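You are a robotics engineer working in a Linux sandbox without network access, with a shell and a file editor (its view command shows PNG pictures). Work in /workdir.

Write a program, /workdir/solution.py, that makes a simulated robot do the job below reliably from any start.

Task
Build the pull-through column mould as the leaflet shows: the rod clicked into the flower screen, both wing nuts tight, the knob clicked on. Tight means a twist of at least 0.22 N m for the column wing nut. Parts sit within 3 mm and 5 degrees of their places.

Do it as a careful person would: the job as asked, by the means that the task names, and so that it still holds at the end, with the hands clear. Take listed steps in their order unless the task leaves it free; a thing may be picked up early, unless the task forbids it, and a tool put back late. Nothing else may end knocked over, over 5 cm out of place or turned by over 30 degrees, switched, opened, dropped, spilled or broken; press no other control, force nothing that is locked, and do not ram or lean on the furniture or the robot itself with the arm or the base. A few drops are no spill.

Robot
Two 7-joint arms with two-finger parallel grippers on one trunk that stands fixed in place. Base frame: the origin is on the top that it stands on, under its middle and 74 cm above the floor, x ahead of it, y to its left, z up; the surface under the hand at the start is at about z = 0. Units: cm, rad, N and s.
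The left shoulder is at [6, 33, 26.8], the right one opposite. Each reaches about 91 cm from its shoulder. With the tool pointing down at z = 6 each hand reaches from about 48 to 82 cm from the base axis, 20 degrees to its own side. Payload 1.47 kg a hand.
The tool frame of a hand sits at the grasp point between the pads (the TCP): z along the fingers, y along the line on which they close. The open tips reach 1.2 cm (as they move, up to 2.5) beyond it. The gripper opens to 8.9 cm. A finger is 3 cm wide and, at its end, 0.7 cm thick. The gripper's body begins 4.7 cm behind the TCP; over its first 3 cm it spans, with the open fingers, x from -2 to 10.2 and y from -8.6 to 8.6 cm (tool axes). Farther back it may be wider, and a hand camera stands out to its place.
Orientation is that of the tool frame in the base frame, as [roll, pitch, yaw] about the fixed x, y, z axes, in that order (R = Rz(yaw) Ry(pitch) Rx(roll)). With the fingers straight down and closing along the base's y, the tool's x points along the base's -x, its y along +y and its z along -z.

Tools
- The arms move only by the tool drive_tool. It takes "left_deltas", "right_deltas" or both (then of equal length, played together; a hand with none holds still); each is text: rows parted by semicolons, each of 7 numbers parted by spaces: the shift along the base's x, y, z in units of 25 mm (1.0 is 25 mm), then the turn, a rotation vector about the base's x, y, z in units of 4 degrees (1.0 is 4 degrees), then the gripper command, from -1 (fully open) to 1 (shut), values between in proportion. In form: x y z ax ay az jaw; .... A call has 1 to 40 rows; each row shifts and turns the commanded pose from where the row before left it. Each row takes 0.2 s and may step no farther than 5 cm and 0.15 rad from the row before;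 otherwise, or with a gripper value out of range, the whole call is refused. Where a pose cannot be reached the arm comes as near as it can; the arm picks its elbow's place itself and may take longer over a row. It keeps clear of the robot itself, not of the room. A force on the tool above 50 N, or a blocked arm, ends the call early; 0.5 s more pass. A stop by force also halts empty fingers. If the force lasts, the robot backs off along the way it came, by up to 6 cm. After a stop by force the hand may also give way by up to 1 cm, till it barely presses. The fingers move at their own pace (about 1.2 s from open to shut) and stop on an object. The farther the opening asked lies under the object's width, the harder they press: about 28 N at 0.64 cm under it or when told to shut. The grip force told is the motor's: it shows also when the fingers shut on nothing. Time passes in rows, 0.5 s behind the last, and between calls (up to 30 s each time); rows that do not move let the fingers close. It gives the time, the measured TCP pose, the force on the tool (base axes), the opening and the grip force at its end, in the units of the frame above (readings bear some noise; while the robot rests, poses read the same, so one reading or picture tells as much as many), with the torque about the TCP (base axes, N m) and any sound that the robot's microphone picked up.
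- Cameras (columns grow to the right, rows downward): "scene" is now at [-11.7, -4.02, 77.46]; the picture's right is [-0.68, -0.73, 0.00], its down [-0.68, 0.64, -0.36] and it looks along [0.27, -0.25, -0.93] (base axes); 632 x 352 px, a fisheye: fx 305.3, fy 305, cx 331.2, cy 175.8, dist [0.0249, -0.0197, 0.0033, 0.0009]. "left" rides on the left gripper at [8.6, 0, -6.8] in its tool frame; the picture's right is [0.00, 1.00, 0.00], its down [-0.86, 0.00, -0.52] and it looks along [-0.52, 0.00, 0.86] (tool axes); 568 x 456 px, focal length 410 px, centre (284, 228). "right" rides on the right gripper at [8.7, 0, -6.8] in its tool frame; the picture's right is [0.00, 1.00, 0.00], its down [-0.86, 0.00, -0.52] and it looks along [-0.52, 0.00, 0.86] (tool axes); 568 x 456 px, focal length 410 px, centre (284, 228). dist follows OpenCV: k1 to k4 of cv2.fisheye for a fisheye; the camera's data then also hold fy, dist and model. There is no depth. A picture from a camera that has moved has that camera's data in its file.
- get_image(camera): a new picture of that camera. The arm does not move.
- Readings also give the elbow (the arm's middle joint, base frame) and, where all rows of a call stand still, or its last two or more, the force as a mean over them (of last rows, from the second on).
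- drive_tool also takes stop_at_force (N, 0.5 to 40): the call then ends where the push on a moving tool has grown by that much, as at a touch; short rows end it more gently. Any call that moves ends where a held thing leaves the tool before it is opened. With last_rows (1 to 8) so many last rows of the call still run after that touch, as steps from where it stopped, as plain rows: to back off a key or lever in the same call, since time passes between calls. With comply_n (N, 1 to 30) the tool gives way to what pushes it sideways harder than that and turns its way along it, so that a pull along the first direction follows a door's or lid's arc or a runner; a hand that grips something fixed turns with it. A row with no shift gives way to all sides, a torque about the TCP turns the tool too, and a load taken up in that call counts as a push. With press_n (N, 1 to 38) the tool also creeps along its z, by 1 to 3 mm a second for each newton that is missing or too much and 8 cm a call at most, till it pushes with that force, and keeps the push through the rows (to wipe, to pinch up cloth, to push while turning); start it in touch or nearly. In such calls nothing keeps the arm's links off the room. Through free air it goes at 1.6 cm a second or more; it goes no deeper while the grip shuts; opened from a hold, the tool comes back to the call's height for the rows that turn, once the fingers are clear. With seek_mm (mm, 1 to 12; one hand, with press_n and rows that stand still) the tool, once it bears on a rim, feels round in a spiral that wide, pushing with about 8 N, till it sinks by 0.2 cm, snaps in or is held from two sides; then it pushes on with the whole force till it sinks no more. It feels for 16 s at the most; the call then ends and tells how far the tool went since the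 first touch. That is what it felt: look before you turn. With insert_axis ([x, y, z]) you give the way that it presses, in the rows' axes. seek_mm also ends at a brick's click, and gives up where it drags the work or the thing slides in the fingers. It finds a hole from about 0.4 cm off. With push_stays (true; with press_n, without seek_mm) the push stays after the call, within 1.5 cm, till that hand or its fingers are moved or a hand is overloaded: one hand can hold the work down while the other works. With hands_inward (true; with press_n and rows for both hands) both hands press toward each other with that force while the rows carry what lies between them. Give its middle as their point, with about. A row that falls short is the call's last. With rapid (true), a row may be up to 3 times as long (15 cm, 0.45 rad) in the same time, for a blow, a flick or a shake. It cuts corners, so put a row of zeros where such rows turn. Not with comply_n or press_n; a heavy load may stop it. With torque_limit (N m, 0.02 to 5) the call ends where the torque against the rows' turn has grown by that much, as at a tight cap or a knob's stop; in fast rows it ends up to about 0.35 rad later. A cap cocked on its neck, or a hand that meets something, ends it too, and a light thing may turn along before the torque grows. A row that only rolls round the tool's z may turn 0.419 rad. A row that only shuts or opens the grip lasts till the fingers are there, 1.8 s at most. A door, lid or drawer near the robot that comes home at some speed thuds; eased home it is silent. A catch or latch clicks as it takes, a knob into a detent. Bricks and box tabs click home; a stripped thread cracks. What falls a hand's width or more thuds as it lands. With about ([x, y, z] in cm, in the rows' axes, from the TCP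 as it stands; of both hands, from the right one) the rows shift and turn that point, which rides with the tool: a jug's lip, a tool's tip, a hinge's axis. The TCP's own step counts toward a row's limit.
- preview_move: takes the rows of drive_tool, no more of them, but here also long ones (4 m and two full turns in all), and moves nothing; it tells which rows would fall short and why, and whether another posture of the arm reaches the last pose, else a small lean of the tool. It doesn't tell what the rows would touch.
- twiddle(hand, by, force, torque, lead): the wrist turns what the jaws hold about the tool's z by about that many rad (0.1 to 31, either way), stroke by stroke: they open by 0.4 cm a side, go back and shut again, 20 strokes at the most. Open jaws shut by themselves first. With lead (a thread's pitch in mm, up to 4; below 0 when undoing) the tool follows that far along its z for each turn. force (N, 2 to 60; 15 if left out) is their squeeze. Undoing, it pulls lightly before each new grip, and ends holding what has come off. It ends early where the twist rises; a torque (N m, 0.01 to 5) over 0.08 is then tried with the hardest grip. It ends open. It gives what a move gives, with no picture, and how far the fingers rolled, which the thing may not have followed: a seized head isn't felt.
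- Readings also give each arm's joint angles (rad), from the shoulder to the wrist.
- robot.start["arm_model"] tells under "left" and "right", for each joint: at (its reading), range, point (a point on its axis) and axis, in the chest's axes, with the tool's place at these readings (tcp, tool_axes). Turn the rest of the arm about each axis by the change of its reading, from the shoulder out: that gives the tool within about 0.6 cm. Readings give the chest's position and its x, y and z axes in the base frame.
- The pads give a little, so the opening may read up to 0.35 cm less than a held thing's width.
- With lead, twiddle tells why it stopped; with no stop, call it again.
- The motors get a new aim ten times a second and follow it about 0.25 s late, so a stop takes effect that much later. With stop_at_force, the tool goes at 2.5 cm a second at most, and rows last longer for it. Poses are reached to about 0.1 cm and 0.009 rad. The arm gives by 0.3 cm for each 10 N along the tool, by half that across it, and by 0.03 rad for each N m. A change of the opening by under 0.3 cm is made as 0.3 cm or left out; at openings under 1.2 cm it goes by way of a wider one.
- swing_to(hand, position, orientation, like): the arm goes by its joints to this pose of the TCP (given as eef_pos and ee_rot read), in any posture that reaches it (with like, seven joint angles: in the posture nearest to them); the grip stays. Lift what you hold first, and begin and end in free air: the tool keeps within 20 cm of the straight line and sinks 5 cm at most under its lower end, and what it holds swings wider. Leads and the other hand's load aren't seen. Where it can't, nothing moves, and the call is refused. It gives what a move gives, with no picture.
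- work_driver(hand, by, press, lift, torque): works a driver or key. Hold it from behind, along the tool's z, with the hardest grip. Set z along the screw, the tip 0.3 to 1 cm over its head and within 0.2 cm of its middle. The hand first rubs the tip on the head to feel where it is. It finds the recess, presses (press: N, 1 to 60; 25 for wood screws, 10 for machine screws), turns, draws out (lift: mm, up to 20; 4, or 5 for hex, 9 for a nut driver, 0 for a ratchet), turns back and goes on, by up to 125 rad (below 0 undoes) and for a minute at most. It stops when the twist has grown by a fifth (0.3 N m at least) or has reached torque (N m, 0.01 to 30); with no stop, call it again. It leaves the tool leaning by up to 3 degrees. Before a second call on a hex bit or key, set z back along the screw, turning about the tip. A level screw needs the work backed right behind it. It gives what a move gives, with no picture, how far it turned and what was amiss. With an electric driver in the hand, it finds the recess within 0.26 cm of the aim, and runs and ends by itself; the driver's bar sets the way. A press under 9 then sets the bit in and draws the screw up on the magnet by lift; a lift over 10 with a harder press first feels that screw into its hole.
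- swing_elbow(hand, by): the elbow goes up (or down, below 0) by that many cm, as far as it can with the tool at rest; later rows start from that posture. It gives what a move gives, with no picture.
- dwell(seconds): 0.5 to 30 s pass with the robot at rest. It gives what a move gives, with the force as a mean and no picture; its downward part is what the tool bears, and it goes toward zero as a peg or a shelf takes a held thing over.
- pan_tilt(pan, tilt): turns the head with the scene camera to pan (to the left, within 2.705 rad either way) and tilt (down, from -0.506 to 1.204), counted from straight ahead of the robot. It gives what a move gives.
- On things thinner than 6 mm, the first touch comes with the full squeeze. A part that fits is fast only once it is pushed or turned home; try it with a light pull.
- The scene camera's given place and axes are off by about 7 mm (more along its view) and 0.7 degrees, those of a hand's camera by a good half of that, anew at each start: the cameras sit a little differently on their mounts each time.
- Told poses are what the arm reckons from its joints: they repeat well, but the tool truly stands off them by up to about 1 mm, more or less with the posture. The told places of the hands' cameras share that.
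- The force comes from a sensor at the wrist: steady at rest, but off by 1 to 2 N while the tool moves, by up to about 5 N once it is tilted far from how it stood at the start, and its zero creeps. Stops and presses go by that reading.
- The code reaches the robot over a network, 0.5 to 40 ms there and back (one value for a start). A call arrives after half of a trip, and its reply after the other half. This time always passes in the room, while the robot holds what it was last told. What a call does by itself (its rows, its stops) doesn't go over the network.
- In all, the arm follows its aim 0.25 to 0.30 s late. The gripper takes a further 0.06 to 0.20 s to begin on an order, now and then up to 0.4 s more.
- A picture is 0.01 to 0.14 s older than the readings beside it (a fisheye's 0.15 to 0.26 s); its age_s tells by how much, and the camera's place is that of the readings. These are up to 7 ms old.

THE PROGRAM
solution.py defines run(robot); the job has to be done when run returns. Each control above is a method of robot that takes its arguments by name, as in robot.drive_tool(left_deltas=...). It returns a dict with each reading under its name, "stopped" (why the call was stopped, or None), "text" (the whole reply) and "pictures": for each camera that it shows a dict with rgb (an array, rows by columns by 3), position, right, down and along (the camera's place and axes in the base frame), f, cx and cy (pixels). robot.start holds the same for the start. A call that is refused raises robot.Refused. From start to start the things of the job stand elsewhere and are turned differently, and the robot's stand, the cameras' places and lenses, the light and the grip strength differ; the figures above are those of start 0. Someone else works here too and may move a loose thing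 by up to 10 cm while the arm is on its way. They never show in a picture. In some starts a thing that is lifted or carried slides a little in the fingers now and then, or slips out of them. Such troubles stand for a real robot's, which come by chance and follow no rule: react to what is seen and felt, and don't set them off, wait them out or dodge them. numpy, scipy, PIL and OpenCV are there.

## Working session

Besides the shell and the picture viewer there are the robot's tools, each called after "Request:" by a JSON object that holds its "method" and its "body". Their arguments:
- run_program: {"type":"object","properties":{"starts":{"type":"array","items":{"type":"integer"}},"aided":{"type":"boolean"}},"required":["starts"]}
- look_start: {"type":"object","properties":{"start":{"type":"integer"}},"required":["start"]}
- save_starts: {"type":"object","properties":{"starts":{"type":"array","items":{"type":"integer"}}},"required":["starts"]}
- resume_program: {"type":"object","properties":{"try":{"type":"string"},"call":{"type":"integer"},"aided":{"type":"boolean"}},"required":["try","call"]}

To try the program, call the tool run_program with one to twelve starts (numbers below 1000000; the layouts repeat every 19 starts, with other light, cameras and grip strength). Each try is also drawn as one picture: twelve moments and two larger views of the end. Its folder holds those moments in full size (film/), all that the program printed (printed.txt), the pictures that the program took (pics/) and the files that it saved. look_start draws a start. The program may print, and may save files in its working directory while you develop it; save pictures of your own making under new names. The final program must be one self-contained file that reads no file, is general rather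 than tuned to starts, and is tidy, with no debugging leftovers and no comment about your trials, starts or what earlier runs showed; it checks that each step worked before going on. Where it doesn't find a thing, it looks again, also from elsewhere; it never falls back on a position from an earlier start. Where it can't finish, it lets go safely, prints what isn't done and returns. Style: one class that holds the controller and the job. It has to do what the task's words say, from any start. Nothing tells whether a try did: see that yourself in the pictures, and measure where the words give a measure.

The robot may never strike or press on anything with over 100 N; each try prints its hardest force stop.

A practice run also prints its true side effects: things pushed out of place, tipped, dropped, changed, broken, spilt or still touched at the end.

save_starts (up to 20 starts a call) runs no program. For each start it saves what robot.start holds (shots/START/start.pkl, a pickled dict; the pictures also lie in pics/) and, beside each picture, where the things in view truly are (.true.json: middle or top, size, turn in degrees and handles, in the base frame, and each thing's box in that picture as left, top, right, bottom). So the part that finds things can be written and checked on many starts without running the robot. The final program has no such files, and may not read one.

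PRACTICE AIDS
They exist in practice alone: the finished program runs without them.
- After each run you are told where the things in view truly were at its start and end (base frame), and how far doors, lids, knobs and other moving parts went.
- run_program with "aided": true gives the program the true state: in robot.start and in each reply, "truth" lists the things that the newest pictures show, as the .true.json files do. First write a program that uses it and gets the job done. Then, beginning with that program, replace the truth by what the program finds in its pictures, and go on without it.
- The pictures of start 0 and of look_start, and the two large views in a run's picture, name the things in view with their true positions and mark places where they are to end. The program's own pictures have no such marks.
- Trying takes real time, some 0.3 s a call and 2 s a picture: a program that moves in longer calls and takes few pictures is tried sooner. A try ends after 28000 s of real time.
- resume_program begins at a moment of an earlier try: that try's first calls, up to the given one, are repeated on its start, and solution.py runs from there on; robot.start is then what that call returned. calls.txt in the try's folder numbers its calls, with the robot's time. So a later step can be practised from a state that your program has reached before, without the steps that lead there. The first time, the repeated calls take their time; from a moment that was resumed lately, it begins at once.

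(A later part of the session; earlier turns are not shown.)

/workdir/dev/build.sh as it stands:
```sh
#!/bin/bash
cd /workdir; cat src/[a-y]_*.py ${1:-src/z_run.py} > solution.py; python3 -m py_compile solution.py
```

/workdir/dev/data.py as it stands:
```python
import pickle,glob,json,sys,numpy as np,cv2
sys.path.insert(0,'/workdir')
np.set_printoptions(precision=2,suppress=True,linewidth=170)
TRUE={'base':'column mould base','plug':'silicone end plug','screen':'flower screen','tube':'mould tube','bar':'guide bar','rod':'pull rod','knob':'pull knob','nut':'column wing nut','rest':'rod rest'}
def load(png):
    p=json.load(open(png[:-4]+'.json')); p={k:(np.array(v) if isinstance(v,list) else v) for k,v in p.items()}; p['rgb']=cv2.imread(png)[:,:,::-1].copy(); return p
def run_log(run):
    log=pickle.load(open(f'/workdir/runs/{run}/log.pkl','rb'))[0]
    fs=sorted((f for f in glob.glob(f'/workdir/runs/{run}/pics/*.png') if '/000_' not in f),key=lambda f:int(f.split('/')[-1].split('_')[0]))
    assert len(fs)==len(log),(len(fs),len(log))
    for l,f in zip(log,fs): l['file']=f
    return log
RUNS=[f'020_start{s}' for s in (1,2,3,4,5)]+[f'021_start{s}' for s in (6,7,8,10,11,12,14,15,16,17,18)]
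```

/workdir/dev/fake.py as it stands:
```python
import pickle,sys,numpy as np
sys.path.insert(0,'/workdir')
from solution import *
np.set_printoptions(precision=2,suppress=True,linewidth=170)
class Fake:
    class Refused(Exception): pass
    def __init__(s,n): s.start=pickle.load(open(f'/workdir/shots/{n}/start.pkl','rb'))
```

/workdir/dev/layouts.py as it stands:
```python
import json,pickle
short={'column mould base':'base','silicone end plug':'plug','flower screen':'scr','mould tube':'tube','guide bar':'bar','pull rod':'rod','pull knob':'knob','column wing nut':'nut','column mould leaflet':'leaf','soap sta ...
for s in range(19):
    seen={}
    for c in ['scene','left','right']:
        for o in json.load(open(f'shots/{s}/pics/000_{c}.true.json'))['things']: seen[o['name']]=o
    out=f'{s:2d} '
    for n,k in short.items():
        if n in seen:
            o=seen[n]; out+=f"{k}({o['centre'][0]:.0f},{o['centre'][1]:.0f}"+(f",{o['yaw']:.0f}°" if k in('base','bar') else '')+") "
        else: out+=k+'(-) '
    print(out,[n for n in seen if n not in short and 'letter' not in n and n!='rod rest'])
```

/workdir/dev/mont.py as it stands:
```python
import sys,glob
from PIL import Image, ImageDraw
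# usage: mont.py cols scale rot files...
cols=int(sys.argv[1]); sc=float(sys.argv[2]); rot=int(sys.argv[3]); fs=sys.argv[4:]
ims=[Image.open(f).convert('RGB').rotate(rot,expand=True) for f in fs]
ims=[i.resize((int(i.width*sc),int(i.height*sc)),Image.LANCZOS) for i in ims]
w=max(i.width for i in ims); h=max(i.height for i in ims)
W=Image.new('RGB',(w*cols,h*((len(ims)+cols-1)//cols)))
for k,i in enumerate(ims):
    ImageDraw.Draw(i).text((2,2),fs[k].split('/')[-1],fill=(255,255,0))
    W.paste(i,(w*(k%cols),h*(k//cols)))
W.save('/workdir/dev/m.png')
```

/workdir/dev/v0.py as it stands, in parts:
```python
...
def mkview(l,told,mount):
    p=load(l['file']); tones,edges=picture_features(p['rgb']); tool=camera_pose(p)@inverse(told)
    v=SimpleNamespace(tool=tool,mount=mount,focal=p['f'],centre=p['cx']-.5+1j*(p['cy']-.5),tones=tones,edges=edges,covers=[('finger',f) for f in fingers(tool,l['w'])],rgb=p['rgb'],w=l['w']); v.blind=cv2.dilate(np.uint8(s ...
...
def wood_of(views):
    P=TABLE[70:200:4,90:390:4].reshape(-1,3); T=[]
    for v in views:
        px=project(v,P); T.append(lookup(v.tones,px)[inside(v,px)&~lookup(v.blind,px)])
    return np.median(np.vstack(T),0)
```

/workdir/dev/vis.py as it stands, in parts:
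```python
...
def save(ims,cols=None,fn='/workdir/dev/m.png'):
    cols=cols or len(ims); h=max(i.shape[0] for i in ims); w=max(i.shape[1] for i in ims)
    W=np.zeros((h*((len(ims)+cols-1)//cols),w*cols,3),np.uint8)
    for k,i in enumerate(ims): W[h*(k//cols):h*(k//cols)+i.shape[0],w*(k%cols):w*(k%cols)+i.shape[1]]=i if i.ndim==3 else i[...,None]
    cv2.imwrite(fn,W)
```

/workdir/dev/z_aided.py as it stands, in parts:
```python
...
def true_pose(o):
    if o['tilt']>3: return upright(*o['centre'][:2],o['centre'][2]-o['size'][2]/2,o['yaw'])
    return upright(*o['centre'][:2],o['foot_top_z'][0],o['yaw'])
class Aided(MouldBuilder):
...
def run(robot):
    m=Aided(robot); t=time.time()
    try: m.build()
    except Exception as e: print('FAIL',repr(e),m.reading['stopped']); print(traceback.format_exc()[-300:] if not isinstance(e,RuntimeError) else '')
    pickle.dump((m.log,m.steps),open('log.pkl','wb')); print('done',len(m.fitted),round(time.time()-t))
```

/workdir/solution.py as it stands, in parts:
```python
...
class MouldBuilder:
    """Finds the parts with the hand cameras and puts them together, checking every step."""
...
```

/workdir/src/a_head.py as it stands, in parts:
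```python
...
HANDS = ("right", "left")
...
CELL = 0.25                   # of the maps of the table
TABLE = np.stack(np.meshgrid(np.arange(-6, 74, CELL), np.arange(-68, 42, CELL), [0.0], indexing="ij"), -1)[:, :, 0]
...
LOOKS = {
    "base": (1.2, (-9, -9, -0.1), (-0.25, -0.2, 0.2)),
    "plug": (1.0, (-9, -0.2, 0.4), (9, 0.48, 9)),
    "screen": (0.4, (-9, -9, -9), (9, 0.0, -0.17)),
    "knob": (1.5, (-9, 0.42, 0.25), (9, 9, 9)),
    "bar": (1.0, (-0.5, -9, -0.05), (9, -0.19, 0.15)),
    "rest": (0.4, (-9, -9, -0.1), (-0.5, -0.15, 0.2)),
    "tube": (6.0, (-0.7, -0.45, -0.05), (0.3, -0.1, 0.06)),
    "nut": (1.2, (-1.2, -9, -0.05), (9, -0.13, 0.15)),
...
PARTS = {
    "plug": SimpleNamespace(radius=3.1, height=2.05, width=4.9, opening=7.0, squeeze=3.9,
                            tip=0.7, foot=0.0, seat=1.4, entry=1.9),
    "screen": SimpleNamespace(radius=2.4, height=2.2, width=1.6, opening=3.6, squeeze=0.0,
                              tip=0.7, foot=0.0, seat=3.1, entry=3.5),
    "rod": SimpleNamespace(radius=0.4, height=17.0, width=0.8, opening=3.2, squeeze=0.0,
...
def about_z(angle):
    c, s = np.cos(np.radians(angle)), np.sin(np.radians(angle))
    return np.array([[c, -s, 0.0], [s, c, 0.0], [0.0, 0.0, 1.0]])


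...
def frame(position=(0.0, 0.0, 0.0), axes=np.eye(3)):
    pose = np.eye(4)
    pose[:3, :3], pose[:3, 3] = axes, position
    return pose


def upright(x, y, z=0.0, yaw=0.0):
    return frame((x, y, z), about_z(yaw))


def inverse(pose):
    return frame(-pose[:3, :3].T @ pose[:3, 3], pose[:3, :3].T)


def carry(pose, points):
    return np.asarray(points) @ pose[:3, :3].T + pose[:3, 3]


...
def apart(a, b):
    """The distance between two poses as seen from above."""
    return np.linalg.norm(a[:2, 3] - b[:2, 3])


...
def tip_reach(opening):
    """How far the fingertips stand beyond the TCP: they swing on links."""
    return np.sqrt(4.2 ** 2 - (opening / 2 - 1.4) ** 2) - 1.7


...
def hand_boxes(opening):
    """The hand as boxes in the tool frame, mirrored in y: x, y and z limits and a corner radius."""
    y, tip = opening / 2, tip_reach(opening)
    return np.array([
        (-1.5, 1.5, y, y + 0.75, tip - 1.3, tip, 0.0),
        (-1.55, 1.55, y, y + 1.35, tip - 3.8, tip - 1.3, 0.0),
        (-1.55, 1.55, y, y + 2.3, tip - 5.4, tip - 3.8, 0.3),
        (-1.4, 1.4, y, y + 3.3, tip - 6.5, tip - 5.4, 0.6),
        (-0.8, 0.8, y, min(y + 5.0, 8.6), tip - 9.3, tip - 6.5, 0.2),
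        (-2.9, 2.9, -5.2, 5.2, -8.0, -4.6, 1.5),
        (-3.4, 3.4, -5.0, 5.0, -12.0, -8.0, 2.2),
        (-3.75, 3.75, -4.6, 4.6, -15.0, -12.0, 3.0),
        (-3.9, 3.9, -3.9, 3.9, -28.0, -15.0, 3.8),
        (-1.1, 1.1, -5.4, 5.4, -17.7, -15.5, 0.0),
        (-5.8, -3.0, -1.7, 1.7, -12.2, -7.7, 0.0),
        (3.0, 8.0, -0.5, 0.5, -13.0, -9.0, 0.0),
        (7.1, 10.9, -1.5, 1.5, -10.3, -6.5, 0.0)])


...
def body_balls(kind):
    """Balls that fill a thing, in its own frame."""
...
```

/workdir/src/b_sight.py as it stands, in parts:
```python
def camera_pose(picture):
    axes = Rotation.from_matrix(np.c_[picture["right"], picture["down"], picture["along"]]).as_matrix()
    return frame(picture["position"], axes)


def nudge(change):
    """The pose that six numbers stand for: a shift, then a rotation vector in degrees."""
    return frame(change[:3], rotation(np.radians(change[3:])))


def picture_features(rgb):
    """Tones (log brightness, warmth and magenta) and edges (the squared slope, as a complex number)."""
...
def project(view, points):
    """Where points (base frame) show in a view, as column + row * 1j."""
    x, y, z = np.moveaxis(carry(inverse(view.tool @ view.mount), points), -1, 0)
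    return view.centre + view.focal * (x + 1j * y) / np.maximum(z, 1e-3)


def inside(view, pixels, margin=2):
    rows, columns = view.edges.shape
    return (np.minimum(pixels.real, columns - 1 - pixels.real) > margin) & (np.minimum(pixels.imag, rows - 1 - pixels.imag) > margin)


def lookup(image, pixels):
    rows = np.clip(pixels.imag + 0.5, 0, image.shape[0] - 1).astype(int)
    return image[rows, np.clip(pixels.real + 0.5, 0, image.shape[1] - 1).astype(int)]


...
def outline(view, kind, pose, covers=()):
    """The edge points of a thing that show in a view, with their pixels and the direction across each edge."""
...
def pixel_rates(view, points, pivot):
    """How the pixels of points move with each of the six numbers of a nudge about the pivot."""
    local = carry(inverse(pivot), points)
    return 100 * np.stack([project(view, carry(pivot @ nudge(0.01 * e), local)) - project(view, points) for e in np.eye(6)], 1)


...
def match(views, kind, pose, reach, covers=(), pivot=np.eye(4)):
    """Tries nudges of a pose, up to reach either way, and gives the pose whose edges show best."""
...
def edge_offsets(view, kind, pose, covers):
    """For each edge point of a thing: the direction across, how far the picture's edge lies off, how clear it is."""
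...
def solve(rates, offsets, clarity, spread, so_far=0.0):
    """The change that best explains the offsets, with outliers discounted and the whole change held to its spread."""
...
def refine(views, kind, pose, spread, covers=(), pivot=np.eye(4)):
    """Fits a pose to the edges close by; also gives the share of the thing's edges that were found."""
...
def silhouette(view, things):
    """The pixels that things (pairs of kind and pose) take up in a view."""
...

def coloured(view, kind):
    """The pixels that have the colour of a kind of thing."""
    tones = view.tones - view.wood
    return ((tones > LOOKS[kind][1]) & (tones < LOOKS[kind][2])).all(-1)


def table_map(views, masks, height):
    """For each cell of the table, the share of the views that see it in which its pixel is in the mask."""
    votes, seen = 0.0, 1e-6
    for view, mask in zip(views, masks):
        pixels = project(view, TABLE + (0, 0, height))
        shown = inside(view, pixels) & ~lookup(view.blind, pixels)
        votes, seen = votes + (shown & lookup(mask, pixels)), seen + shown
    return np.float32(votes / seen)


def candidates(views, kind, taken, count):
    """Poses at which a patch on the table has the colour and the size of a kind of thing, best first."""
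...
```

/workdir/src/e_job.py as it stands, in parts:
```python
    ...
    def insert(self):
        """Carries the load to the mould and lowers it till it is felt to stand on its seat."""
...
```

View /workdir/start0/pics/000_scene.png

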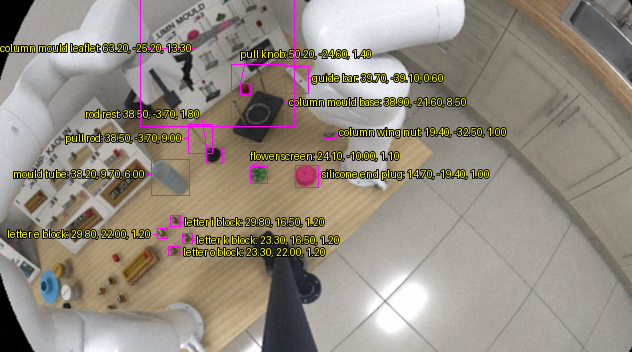

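```bash
cd /workdir && python3 dev/layouts.py | head -40; python3 - <<'E'
import sys; sys.path.insert(0,'dev')
from data import *
log=run_log('021_start10')
import subprocess
subprocess.run(['python3','dev/mont.py','3','0.9','180']+[l['file'] for l in log[1:7]])
E
```

```text
 0 base(39,-22,-66°) plug(15,-19) scr(24,-10) tube(38,10) bar(40,-39,-5°) rod(38,-4) knob(50,-25) nut(19,-32) leaf(63,-25) leaf2(-)  []
 1 base(37,-22,-94°) plug(12,-20) scr(49,-20) tube(32,11) bar(47,-43,178°) rod(33,-3) knob(48,-13) nut(27,-36) leaf(65,-14) leaf2(57,34)  []
 2 base(32,-9,126°) plug(40,21) scr(32,5) tube(30,16) bar(16,-24,-175°) rod(45,-4) knob(36,-23) nut(15,-6) leaf(64,-12) leaf2(-)  []
 3 base(32,-8,-12°) plug(28,7) scr(37,3) tube(33,17) bar(34,-28,32°) rod(46,2) knob(45,-12) nut(44,-20) leaf(61,-8) leaf2(57,44)  []
 4 base(13,-14,170°) plug(33,6) scr(39,-19) tube(18,12) bar(37,-39,-165°) rod(33,-3) knob(-) nut(17,-30) leaf(59,-12) leaf2(-)  []
 5 base(40,-27,3°) plug(22,0) scr(40,-15) tube(41,9) bar(17,-17,141°) rod(38,-0) knob(44,-37) nut(33,-39) leaf(65,-22) leaf2(-)  []
 6 base(26,-33,174°) plug(12,-16) scr(34,2) tube(24,2) bar(-) rod(37,-7) knob(40,-39) nut(26,-11) leaf(58,-30) leaf2(52,28)  []
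 7 base(40,-20,38°) plug(16,-8) scr(44,8) tube(34,-2) bar(24,-38,-31°) rod(43,-6) knob(34,-33) nut(46,-35) leaf(64,-18) leaf2(57,34)  []
 8 base(34,-27,-108°) plug(10,-11) scr(14,-25) tube(30,4) bar(46,-38,98°) rod(43,-10) knob(16,-18) nut(32,-40) leaf(60,-25) leaf2(52,28)  []
 9 base(20,-9,-100°) plug(35,-22) scr(45,-30) tube(37,15) bar(30,-30,-172°) rod(45,0) knob(46,-12) nut(45,-5) leaf(64,-13) leaf2(-)  []
10 base(33,-34,-81°) plug(26,-4) scr(52,-5) tube(38,-16) bar(13,-53,29°) rod(47,-14) knob(25,-51) nut(20,-34) leaf(63,-32) leaf2(57,24)  []
11 base(30,-7,177°) plug(29,19) scr(19,11) tube(49,-10) bar(30,-21,48°) rod(34,8) knob(43,-28) nut(50,-21) leaf(64,-10) leaf2(-)  []
12 base(37,-27,-141°) plug(19,-14) scr(20,5) tube(44,-3) bar(22,-28,-78°) rod(34,-10) knob(45,-15) nut(38,-44) leaf(64,-21) leaf2(-)  []
13 base(34,-7,-5°) plug(18,2) scr(34,-27) tube(20,16) bar(40,-22,91°) rod(39,8) knob(16,-13) nut(46,-25) leaf(59,-10) leaf2(-)  []
14 base(17,-8,-153°) plug(19,10) scr(35,12) tube(35,-0) bar(21,-23,176°) rod(44,-4) knob(39,-14) nut(24,-32) leaf(60,-15) leaf2(52,38)  []
15 base(38,-19,-82°) plug(24,5) scr(44,5) tube(35,2) bar(23,-15,-87°) rod(44,-4) knob(43,-48) nut(48,-32) leaf(64,-23) leaf2(-)  []
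16 base(36,-9,2°) plug(21,-1) scr(35,5) tube(42,16) bar(56,-31,10°) rod(46,2) knob(43,-20) nut(30,-28) leaf(62,-5) leaf2(-)  []
17 base(44,-34,-79°) plug(36,7) scr(48,-3) tube(29,-5) bar(28,-22,177°) rod(41,-12) knob(15,-24) nut(20,-14) leaf(64,-20) leaf2(57,34)  []
18 base(15,1,3°) plug(17,-15) scr(14,11) tube(39,7) bar(35,-32,-159°) rod(28,-9) knob(15,-24) nut(42,-21) leaf(57,-16) leaf2(-)  []
```

View /workdir/dev/m.png

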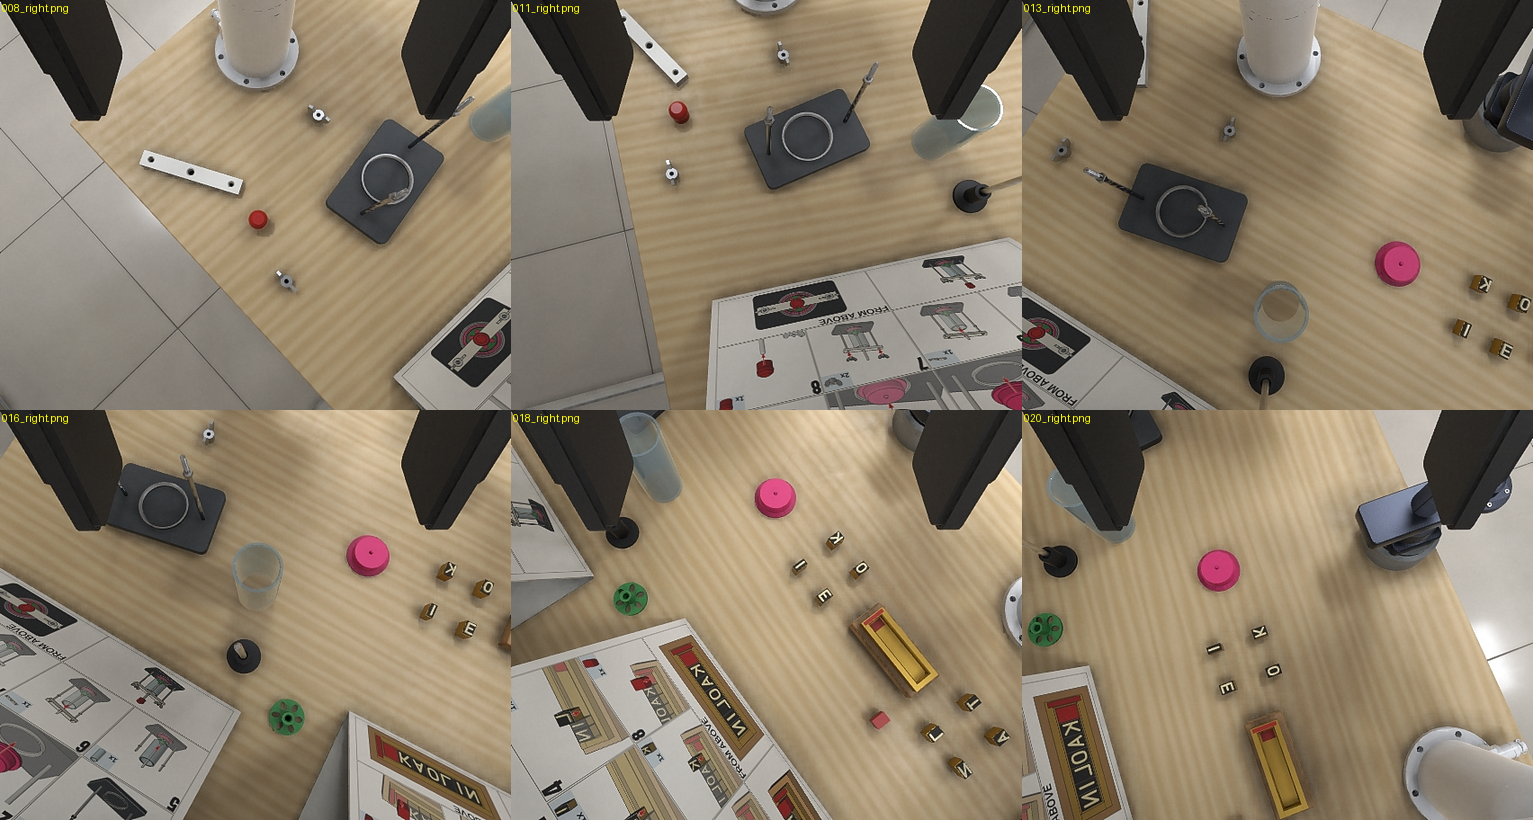

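```bash
cd /workdir && cat > dev/t6.py <<'E'
from v0 import *
import time
cal=pickle.load(open('/tmp/cal.pkl','rb')); ims=[]
def disc(r): return cv2.getStructuringElement(cv2.MORPH_ELLIPSE,(2*r+1,2*r+1))
def table_pixels(v):
    wood=cv2.morphologyEx(np.uint8((np.abs(v.tones-v.wood)<(.7,.15,.1)).all(-1)),cv2.MORPH_OPEN,disc(5))
    lab=cv2.connectedComponents(wood)[1]
    return (wood>0)&(np.bincount(lab.ravel())>8000)[lab]
for r in sys.argv[1:]:
    r=[x for x in RUNS if x.endswith('start'+r)][0]
    log=run_log(r); told,mount,_,_=cal[r,'right']; views=[mkview(l,told,mount) for l in log[1:7]]; w=wood_of(views)
    for v in views:
        v.wood=w; m=table_pixels(v); im=v.rgb[...,::-1].copy(); im[m]=im[m]*(.5,1,.5); ims.append(cv2.resize(im[::-1,::-1],None,fx=.55,fy=.55,interpolation=cv2.INTER_AREA))
save(ims,6)
E
cd dev; python3 t6.py 1 3 6 16
```

```text
(no output)
```

View /workdir/dev/m.png

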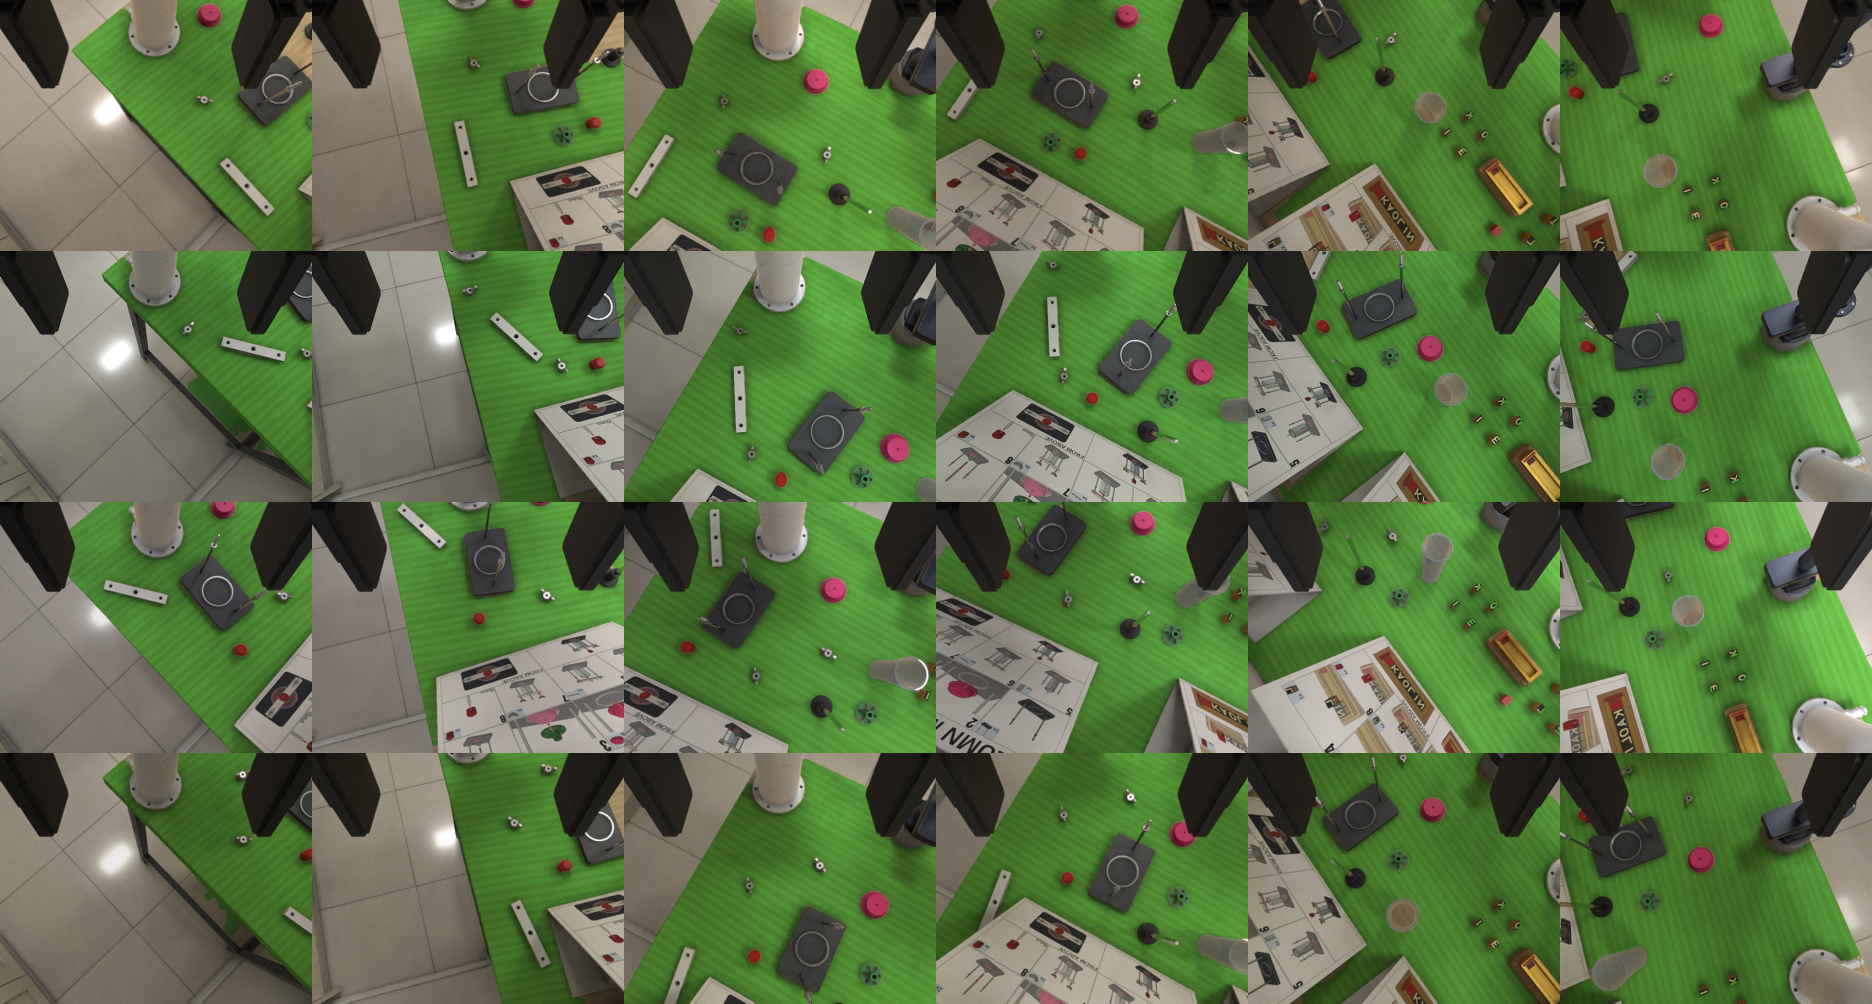

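```bash
cd /workdir && python3 - <<'E'
import re
p='src/a_head.py'; s=open(p).read()
s=s.replace('''    "tube": (6.0, (-0.7, -0.45, -0.05), (0.3, -0.1, 0.06)),''','''    "tube": (6.0, (-0.8, -0.5, -0.08), (0.5, 0.15, 0.08)),''')
s=s.replace('''        (-2.9, 2.9, -5.2, 5.2, -8.0, -4.6, 1.5),
        (-3.4, 3.4, -5.0, 5.0, -12.0, -8.0, 2.2),''','''        (-2.1, 2.1, -5.2, 5.2, -7.7, -4.6, 0.5),
        (-3.4, 3.4, -5.0, 5.0, -12.0, -7.7, 2.2),''')
open(p,'w').write(s)
p='src/b_sight.py'; s=open(p).read()
s=s.replace('view.tool @ view.mount','view.told @ view.mount')
s=s.replace('''def coloured(view, kind):
    """The pixels that have the colour of a kind of thing."""
    tones = view.tones - view.wood
    return ((tones > LOOKS[kind][1]) & (tones < LOOKS[kind][2])).all(-1)
''','''def morph(mask, operation, radius):
    disc = cv2.getStructuringElement(cv2.MORPH_ELLIPSE, (2 * int(radius) + 1,) * 2)
    return cv2.morphologyEx(np.uint8(mask), operation, disc) > 0


def make_view(picture, mount, tool, opening):
    """A hand camera's picture made ready for measuring; mount leads from its told pose to its true one."""
    tones, edges = picture_features(picture["rgb"])
    fingers = [("finger", tool @ frame((0, side * opening / 2, tip_reach(opening)), about_z(90 - 90 * side)))
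               for side in (1, -1)]
    view = SimpleNamespace(told=camera_pose(picture), mount=mount, focal=picture["f"], tones=tones, edges=edges,
                           centre=complex(picture["cx"] - 0.5, picture["cy"] - 0.5), covers=fingers)
    view.blind = morph(silhouette(view, fingers), cv2.MORPH_DILATE, 4)
    return view


def wood_tone(views):
    """The tone of the table, which fills most of what the views show of the work area."""
    tones = []
    for view in views:
        pixels = project(view, TABLE[70:200:4, 90:390:4])
        tones.append(lookup(view.tones, pixels)[inside(view, pixels) & ~lookup(view.blind, pixels)])
    return np.median(np.vstack(tones), 0)


def balance(view, wood):
    """Counts a view's tones from that of the wood, and marks the pixels of the bare table."""
    view.tones = view.tones - wood
    wooden = morph((np.abs(view.tones) < (0.7, 0.15, 0.1)).all(-1), cv2.MORPH_OPEN, 5)
    patches = cv2.connectedComponents(np.uint8(wooden))[1]
    view.bare = wooden & (np.bincount(patches.ravel()) > 8000)[patches]


def coloured(view, kind):
    """The pixels that have the colour of a kind of thing."""
    return ((view.tones > LOOKS[kind][1]) & (view.tones < LOOKS[kind][2])).all(-1) & ~view.bare


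def colour_share(views, kind, pose):
    """How much of what the views show of a thing has its colour."""
    masks = [silhouette(view, [(kind, pose)]) & ~view.blind for view in views]
    return sum(coloured(view, kind)[mask].sum() for view, mask in zip(views, masks)) / (np.sum(masks) + 20)
''')
open(p,'w').write(s)
E
cat > dev/v1.py <<'E'
import sys; sys.path.insert(0,'/workdir/dev')
from data import *
from solution import *
from vis import save
def truths(ls,kind):
    T={tuple(o['centre']):o for l in ls for o in l['truth'] if o['name']==TRUE[kind]}
    h={'base':17,'rest':3.5}.get(kind) or PARTS[kind].height
    return [upright(*o['centre'][:2],o['foot_top_z'][0] if o['tilt']<1 else o['centre'][2]-h/2,o['yaw']) for o in T.values()]
def truth(l,kind,near=None):
    return min(truths([l],kind),key=lambda p:np.linalg.norm((p-(l['tool'] if near is None else near))[:3,3]),default=None)
def mk(l,mount,wood=None):
    p=load(l['file']); v=make_view(p,mount,l['tool'],l['w']); v.rgb=p['rgb']
    if wood is not None: balance(v,wood)
    return v
def draw(view,items,half=None,size=450,gain=1.25,text=''):
    pts=[outline(view,k,p,c)[1] for k,p,c in items]; a=pts[0] if len(pts[0]) else np.array([284+228j])
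    u,v=(a.real.min()+a.real.max())/2,(a.imag.min()+a.imag.max())/2; half=half or max(np.ptp(a.real),np.ptp(a.imag))*.58+4; k=size/2/half
    im=cv2.warpAffine(np.clip(view.rgb[...,::-1]*gain,0,255).astype(np.uint8),np.array([[-k,0,size/2+u*k],[0,-k,size/2+v*k]]),(size,size),flags=cv2.INTER_CUBIC)
    for a,col in zip(pts,[(0,255,255),(255,255,0),(255,0,255)]*9):
        for z in a: cv2.circle(im,(int((size/2-(z.real-u)*k)*16),int((size/2-(z.imag-v)*k)*16)),12,col,-1,cv2.LINE_AA,4)
    cv2.putText(im,text,(3,14),0,.45,(0,255,0),1,cv2.LINE_AA)
    return im
E
cat > src/d_vision.py <<'E'

    # ------------------------------------------------------------------ seeing

    def fit_mount(self, views, base):
        """Fits the camera's true place on the hand, and the base, to views of the base from all sides."""
        mount, marks = self.mount[self.hand], []
        for view in views:
            seen = refine([view], "base", match([view], "base", base, (2, 2, 0, 0, 0, 5)), (0.5, 0.5, 0.5, 1, 1, 1))[0]
            points, across, offsets, clarity = edge_offsets(view, "base", seen, view.covers)
            marks.append((view, carry(inverse(seen), points), project(view, points) + offsets * across, across,
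                          clarity * (np.abs(offsets) < 1.5)))
        total, spread = np.zeros(12), np.array([0.4] * 6 + [2, 2, 0, 0, 0, 5])
        for scale in (32, 16, 8, 4, 3, 3, 3, 3):
            rows = []
            for view, local, pixels, across, clarity in marks:
                points = carry(base, local)
                moves = np.c_[-pixel_rates(view, points, view.told @ mount), pixel_rates(view, points, base),
                              pixels - project(view, points)]
                rows.append(np.c_[(moves / across[:, None]).real / scale, clarity * scale ** 2])
            rows = np.vstack(rows)
            change = solve(rows[:, :12], rows[:, 12], rows[:, 13], spread, total)
            mount[:], base, total = mount @ nudge(change[:6]), base @ nudge(change[6:]), total + change
        return base
E
cat > dev/t7.py <<'E'
from v1 import *
from fake import Fake
import time
cal={}; ims=[]
REACH={'base':(2,2,0,0,0,10),'bar':(1,1,0,0,0,8),'nut':(.8,.8,0,0,0,90)}
for r in RUNS[int(sys.argv[1])::2]:
    log=run_log(r); m=MouldBuilder(Fake(0)); m.mount={h:np.eye(4) for h in HANDS}; t=time.time()
    views=[mk(l,m.mount['right']) for l in log[1:7]]; w=wood_tone(views)
    for v in views: balance(v,w)
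    for h in HANDS:
        L=[l for l in log if l['tag']=='calib' and l['hand']==h]
        if L:
            m.hand=h; cv=[mk(l,m.mount[h]) for l in L]; b=m.fit_mount(cv,m.fit_mount(cv,truth(L[0],'base')@upright(.5,-.4,0,2))); cal[r,h]=(m.mount[h],wood_tone(cv),b)
    bare=table_map(views,[v.bare for v in views],0)>0
    off=morph(~bare,cv2.MORPH_OPEN,6.2/CELL); taken=morph(off,cv2.MORPH_ERODE,1/CELL); out=r[9:]
    for k in LOOKS:
        res=[]; T=truths(log[:7],k)
        for c in candidates(views,k,taken,8 if k=='nut' else 3):
            vs=[v for v in views if inside(v,project(v,c[:3,3])) and not lookup(v.blind,project(v,c[:3,3]))]
            reach=np.array(REACH.get(k,(1.5,1.5,0,0,0,0)))
            p,e=refine(vs,k,match(vs,k,c,reach),np.minimum(reach,5)/3)
            res.append((min(apart(p,q) for q in T),e,colour_share(vs,k,p)))
        good=[x for x in res if x[0]<1]; bad=max([x for x in res if x[0]>=1],key=lambda x:x[1]*x[2],default=None)
        out+=f' {k[:3]} '+' '.join(f'{x[0]:.1f}/{x[1]*100:.0f}/{x[2]*100:.0f}' for x in good)+(f'({bad[1]*100:.0f}/{bad[2]*100:.0f})' if bad else '')+('MISSED' if len(good)<len(T) else '')
        for q in T:
            B=body_balls(k)
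            for b,rad in zip(carry(q,B[:,:3]),B[:,3]): taken|=np.linalg.norm(TABLE[...,:2]-b[:2],axis=-1)<rad+1
    print(out,round(time.time()-t))
    ims.append(np.uint8(255*np.dstack([bare*.5,taken,off]))[::-1,::-1])
pickle.dump(cal,open(f'/tmp/cal{sys.argv[1]}.pkl','wb'))
if sys.argv[1]=='0': save(ims,4)
E
dev/build.sh dev/z_aided.py; cd dev; export OMP_NUM_THREADS=1; python3 t7.py 0 & python3 t7.py 1 >/tmp/o1; wait; cat /tmp/o1
```

```text
1 bas 0.1/76/87 0.1/76/87 0.1/75/87 plu 0.1/80/87 0.1/78/87 scr 0.1/79/86 kno 0.2/76/73(22/14) bar 0.1/79/90(19/77) res 0.1/69/73(22/66) tub 0.1/42/85(5/95) nut 0.1/53/76 0.0/50/69(20/85) 4
3 bas 0.2/82/86 0.2/82/86 0.2/83/86 plu 0.2/84/92(17/77) scr 0.2/81/85 kno 0.2/82/72 bar 0.2/77/88(51/78) res 0.2/72/75(20/78) tub 0.2/48/82 0.2/48/82(5/90) nut 0.1/53/61 0.2/57/69(19/96) 4
5 bas 0.0/79/87 0.0/80/87 0.0/80/87 plu 0.2/83/85 scr 0.1/73/84 kno 0.1/84/71 bar 0.1/73/87(22/72) res 0.1/69/72(19/78) tub 0.1/48/88(8/98) nut 0.0/52/70 0.1/50/68(20/86) 4
7 bas 0.2/80/86 0.2/80/86 0.2/80/87 plu 0.1/84/89(10/69) scr 0.1/81/84 kno 0.2/87/73(18/14) bar 0.2/83/88(23/74) res 0.2/66/66(18/73) tub 0.1/46/82(12/66) nut 0.1/56/65 0.2/53/65(32/89) 4
10 bas 0.1/86/89 0.1/86/89 0.1/86/89 plu 0.1/82/91(15/72) scr 0.1/82/85 kno 0.1/87/59(32/32) bar (26/76)MISSED res 0.1/78/74(21/65) tub 0.1/54/87(6/96) nut 0.0/59/65 0.1/60/64(18/69) 4
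2 bas 0.2/82/87 0.2/82/87 0.2/82/87 plu 0.2/80/91 1.0/27/78 scr 0.2/81/84 kno 0.2/76/74(22/14) bar 0.2/76/85(23/77) res 0.1/72/74(25/96) tub 0.1/44/82(7/93) nut 0.2/53/74 0.2/48/69(22/88) 4
4 bas 0.2/81/77 0.2/81/77 0.2/82/76 plu 0.1/79/89(18/73) scr 0.1/67/84 kno 0.2/72/72 bar 0.1/75/90(37/93) res 0.1/69/76(19/74) tub 0.1/44/88(13/97) nut 0.1/46/67 0.2/48/61(24/93) 4
6 bas 0.3/69/86 0.3/66/86 0.3/67/87 plu 0.3/67/87 0.8/13/73 scr 0.2/69/80 kno 0.2/58/69(28/27) bar 0.3/60/86(37/77) res 0.2/51/70(14/77) tub 0.2/37/77(15/88) nut 0.3/38/69 0.2/40/62(52/33) 4
8 bas 0.2/60/87 0.1/58/87 0.2/57/87 plu 0.3/73/87 scr 0.3/60/85 kno 0.3/52/55(24/22) bar 0.1/60/91(43/81) res 0.1/50/69(12/82) tub 0.3/30/82(9/99) nut 0.2/34/62 0.1/36/64(20/90) 4
11 bas 0.1/83/86 0.1/83/86 0.1/83/86 plu 0.1/79/88 0.9/15/72 scr 0.1/80/83 kno 0.1/88/74(20/11) bar 0.1/77/90(24/76) res 0.1/75/72(16/80) tub 0.1/40/91(10/82) nut 0.1/58/77 0.1/56/72(19/91) 4
14 bas 0.3/74/83 0.3/73/83 0.6/47/81 plu 0.3/66/88 0.5/24/80 0.6/27/83 scr 0.2/59/81 kno 0.3/49/65(29/9) bar 0.3/57/87(41/78) res 0.1/51/73(17/77) tub 0.2/31/83(10/97) nut 0.2/41/74 0.3/39/65(20/92) 4
16 bas 0.1/78/86 0.1/77/87 0.1/77/86 plu 0.1/79/89 scr 0.1/80/85 kno 0.1/83/74 bar 0.1/70/90(22/75) res 0.1/69/72(26/97) tub 0.0/43/92(7/93) nut 0.1/54/73 0.0/51/73(26/93) 4
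18 bas 0.2/79/85 0.3/59/85(23/75) plu 0.2/74/90(15/73) scr 0.2/74/83 kno 0.2/73/67(29/43) bar 0.1/67/88(42/77) res 0.2/69/74(27/83) tub 0.1/43/86(7/92) nut 0.2/43/65 0.1/47/70(26/79) 4Traceback (most recent call last):
  File "/workdir/dev/t7.py", line 21, in <module>
    p,e=refine(vs,k,match(vs,k,c,reach),np.minimum(reach,5)/3)
        ~~~~~~^^^^^^^^^^^^^^^^^^^^^^^^^^^^^^^^^^^^^^^^^^^^^^^^
  File "/workdir/solution.py", line 395, in refine
    rows = np.vstack(rows)
    return _nx.concatenate(arrs, 0, dtype=dtype, casting=casting)
           ~~~~~~~~~~~~~~~^^^^^^^^^^^^^^^^^^^^^^^^^^^^^^^^^^^^^^^
ValueError: need at least one array to concatenate
```

View /workdir/dev/m.png

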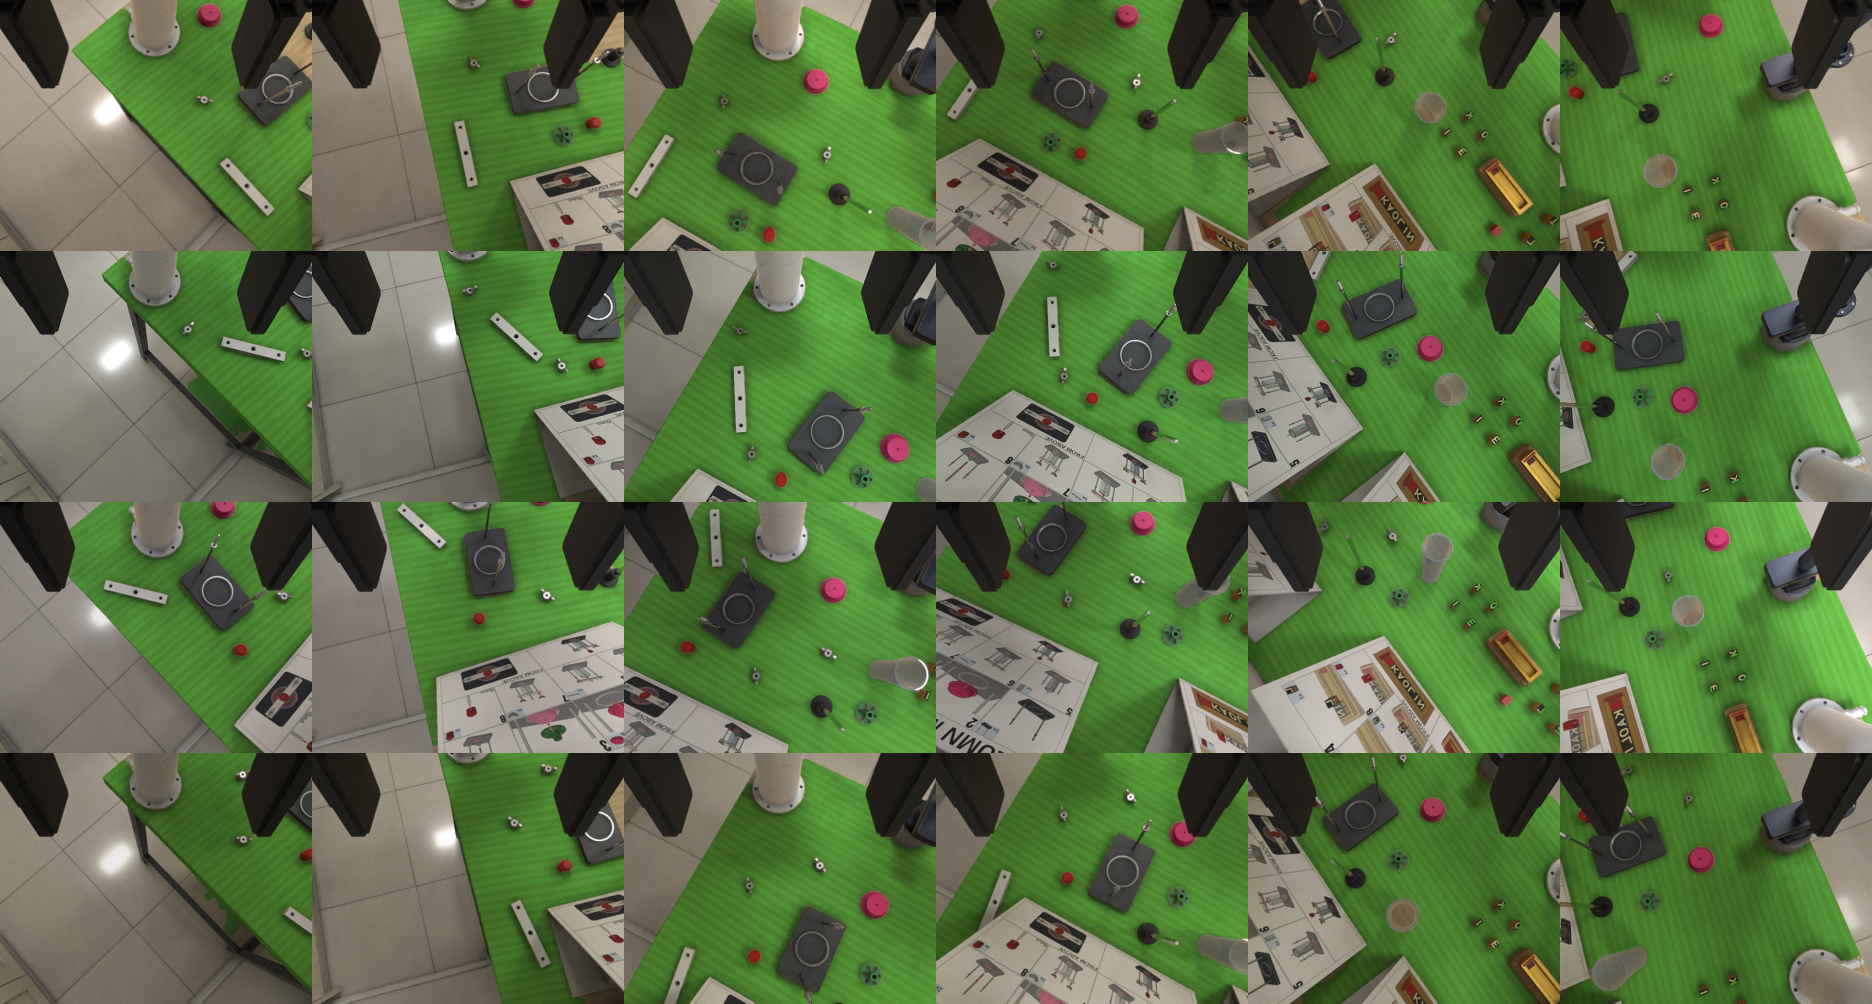

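```bash
cd /workdir && python3 - <<'E'
p='src/b_sight.py'; s=open(p).read()
a=s.index('def colour_share'); b=s.index('def table_map')
s=s[:a]+'''def colour_contrast(view, kind, pose):
    """How much more of a thing than of its surroundings has its colour."""
    body = silhouette(view, [(kind, pose)])
    rim = (cv2.dilate(np.uint8(body), np.ones((21, 21))) > 0) & ~body
    match = coloured(view, kind)
    return sum(sign * match[area & ~view.blind].sum() / ((area & ~view.blind).sum() + 20)
               for sign, area in ((1, body), (-1, rim)))


'''+s[b:]
open(p,'w').write(s)
p='dev/t7.py'; s=open(p).read()
s=s.replace("off=morph(~bare,cv2.MORPH_OPEN,6.2/CELL); taken=morph(off,cv2.MORPH_ERODE,1/CELL)","off=cv2.morphologyEx(np.uint8(~bare),cv2.MORPH_OPEN,np.ones((57,57)))>0; taken=off|np.any([np.linalg.norm(TABLE-c,axis=-1)<7 for c in ((6,33,0),(6,-33,0),(0,0,0))],0)")
s=s.replace("            reach=np","            if not vs: continue\n            reach=np")
s=s.replace("e,colour_share(vs,k,p)))","np.mean([refine([v],k,p,(.3,.3,0,0,0,0))[1] for v in vs]),np.mean([colour_contrast(v,k,p) for v in vs])))")
s=s.replace("for x in good)","for x in good[:len(T)])").replace("8 if k=='nut' else 3","8 if k=='nut' else 4")
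open(p,'w').write(s)
E
dev/build.sh dev/z_aided.py; cd dev; export OMP_NUM_THREADS=1; python3 t7.py 0 & python3 t7.py 1 >/tmp/o1; wait; cat /tmp/o1
```

```text
1 bas 0.1/79/85(15/36) plu 0.1/80/86 scr 0.1/74/85 kno 0.2/75/71(22/14) bar 0.1/76/89(16/39) res 0.1/66/72(17/24) tub 0.1/42/82(3/17) nut 0.1/50/71 0.0/49/65(25/14) 5
3 bas 0.2/80/86(16/40) plu 0.2/82/91(26/65) scr 0.2/80/84 kno 0.2/81/71 bar 0.2/75/86(50/71) res 0.2/70/74(57/41) tub 0.2/41/83(3/17) nut 0.1/51/58 0.2/56/66(30/6) 5
5 bas 0.0/81/86(12/25) plu 0.2/81/84 scr 0.1/75/83 kno 0.1/82/69 bar 0.1/73/84(22/31) res 0.1/66/71(12/14) tub 0.1/48/87(7/34) nut 0.0/47/64 0.1/49/64(11/20) 5
7 bas 0.2/79/83(15/46) plu 0.1/82/89(10/50) scr 0.1/80/83 kno 0.2/84/70(17/13) bar 0.2/77/87(19/34) res 0.2/65/63(17/20) tub 0.1/46/81(6/30) nut 0.1/55/60 0.2/54/63(19/22) 5
10 bas 0.1/83/89(10/29) plu 0.1/80/90(17/56) scr 0.1/83/84 kno 0.1/87/59(33/30) bar (26/24)MISSED res 0.1/75/73(15/22) tub 0.1/50/85(1/42) nut 0.0/57/61 0.1/58/64(10/16) 5
12 bas 0.1/84/87(24/55) plu 0.1/84/90(19/61) scr 0.1/80/79 kno 0.1/79/69 bar 0.1/82/80(23/25) res 0.1/71/70(56/50) tub 0.1/47/83(7/29) nut 0.1/51/56 0.0/58/66(31/15) 6
15 bas 0.2/74/82(23/54) plu 0.3/82/89 scr 0.1/81/80 kno 0.2/80/66 bar 0.2/79/82(20/26) res 0.1/70/71(16/22) tub 0.2/39/80(11/24) nut 0.3/48/53 0.3/34/50(26/38) 5
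17 bas 0.1/76/87(21/56) plu 0.1/79/89(12/50) scr 0.0/77/85 kno 0.0/72/60 bar 0.1/76/84(22/23) res 0.1/67/65 tub 0.0/41/81(9/33) nut 0.1/50/64 0.1/39/57(12/23) 4
2 bas 0.2/81/87(19/48) plu 0.2/81/91 scr 0.2/80/83 kno 0.2/80/72 bar 0.2/77/82(23/23) res 0.1/71/73(18/21) tub 0.1/38/82(4/9) nut 0.2/54/68 0.2/49/63(4/27) 5
4 bas 0.2/79/77(25/52) plu 0.1/79/88(17/59) scr 0.1/80/83 kno 0.2/80/70 bar 0.1/78/89(50/73) res 0.1/68/75 tub 0.1/40/86(6/11) nut 0.1/52/57 0.2/51/57(18/47) 5
6 bas 0.3/78/85(15/39) plu 0.3/81/86 scr 0.2/80/79 kno 0.2/81/64(32/26) bar 0.3/68/83(42/68) res 0.2/69/63(6/12) tub 0.2/35/74(16/33) nut 0.3/48/62 0.2/53/58(33/34) 5
8 bas 0.2/70/84(15/39) plu 0.3/81/86 scr 0.3/75/82 kno 0.3/70/53(21/21) bar 0.1/69/86(50/70) res 0.1/66/66(3/20) tub 0.3/39/79(9/30) nut 0.2/40/53 0.1/44/56(29/38) 5
11 bas 0.1/81/86(17/43) plu 0.1/74/86 scr 0.1/79/82 kno 0.1/83/72(17/8) bar 0.1/75/88(24/24) res 0.1/72/72 tub 0.1/36/83(1/51) nut 0.1/57/73 0.1/55/70(18/14) 5
14 bas 0.3/82/82(16/37) plu 0.3/81/87 scr 0.2/76/78 kno 0.3/73/63(27/8) bar 0.3/72/84(48/70) res 0.1/64/72 tub 0.2/35/80(3/21) nut 0.2/43/67 0.3/41/60(29/33) 5
16 bas 0.1/77/83(17/45) plu 0.1/78/88 scr 0.1/78/84 kno 0.1/78/72 bar 0.1/67/81(22/24) res 0.1/66/71 tub 0.0/43/90(4/18) nut 0.1/52/66 0.0/50/66(15/17) 4
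18 bas 0.2/79/77(24/46) plu 0.2/82/89(16/57) scr 0.2/79/82 kno 0.2/75/65 bar 0.1/66/86(40/70) res 0.2/69/73(25/19) tub 0.1/43/83(7/7) nut 0.2/50/62 0.1/52/68(19/34) 5
```

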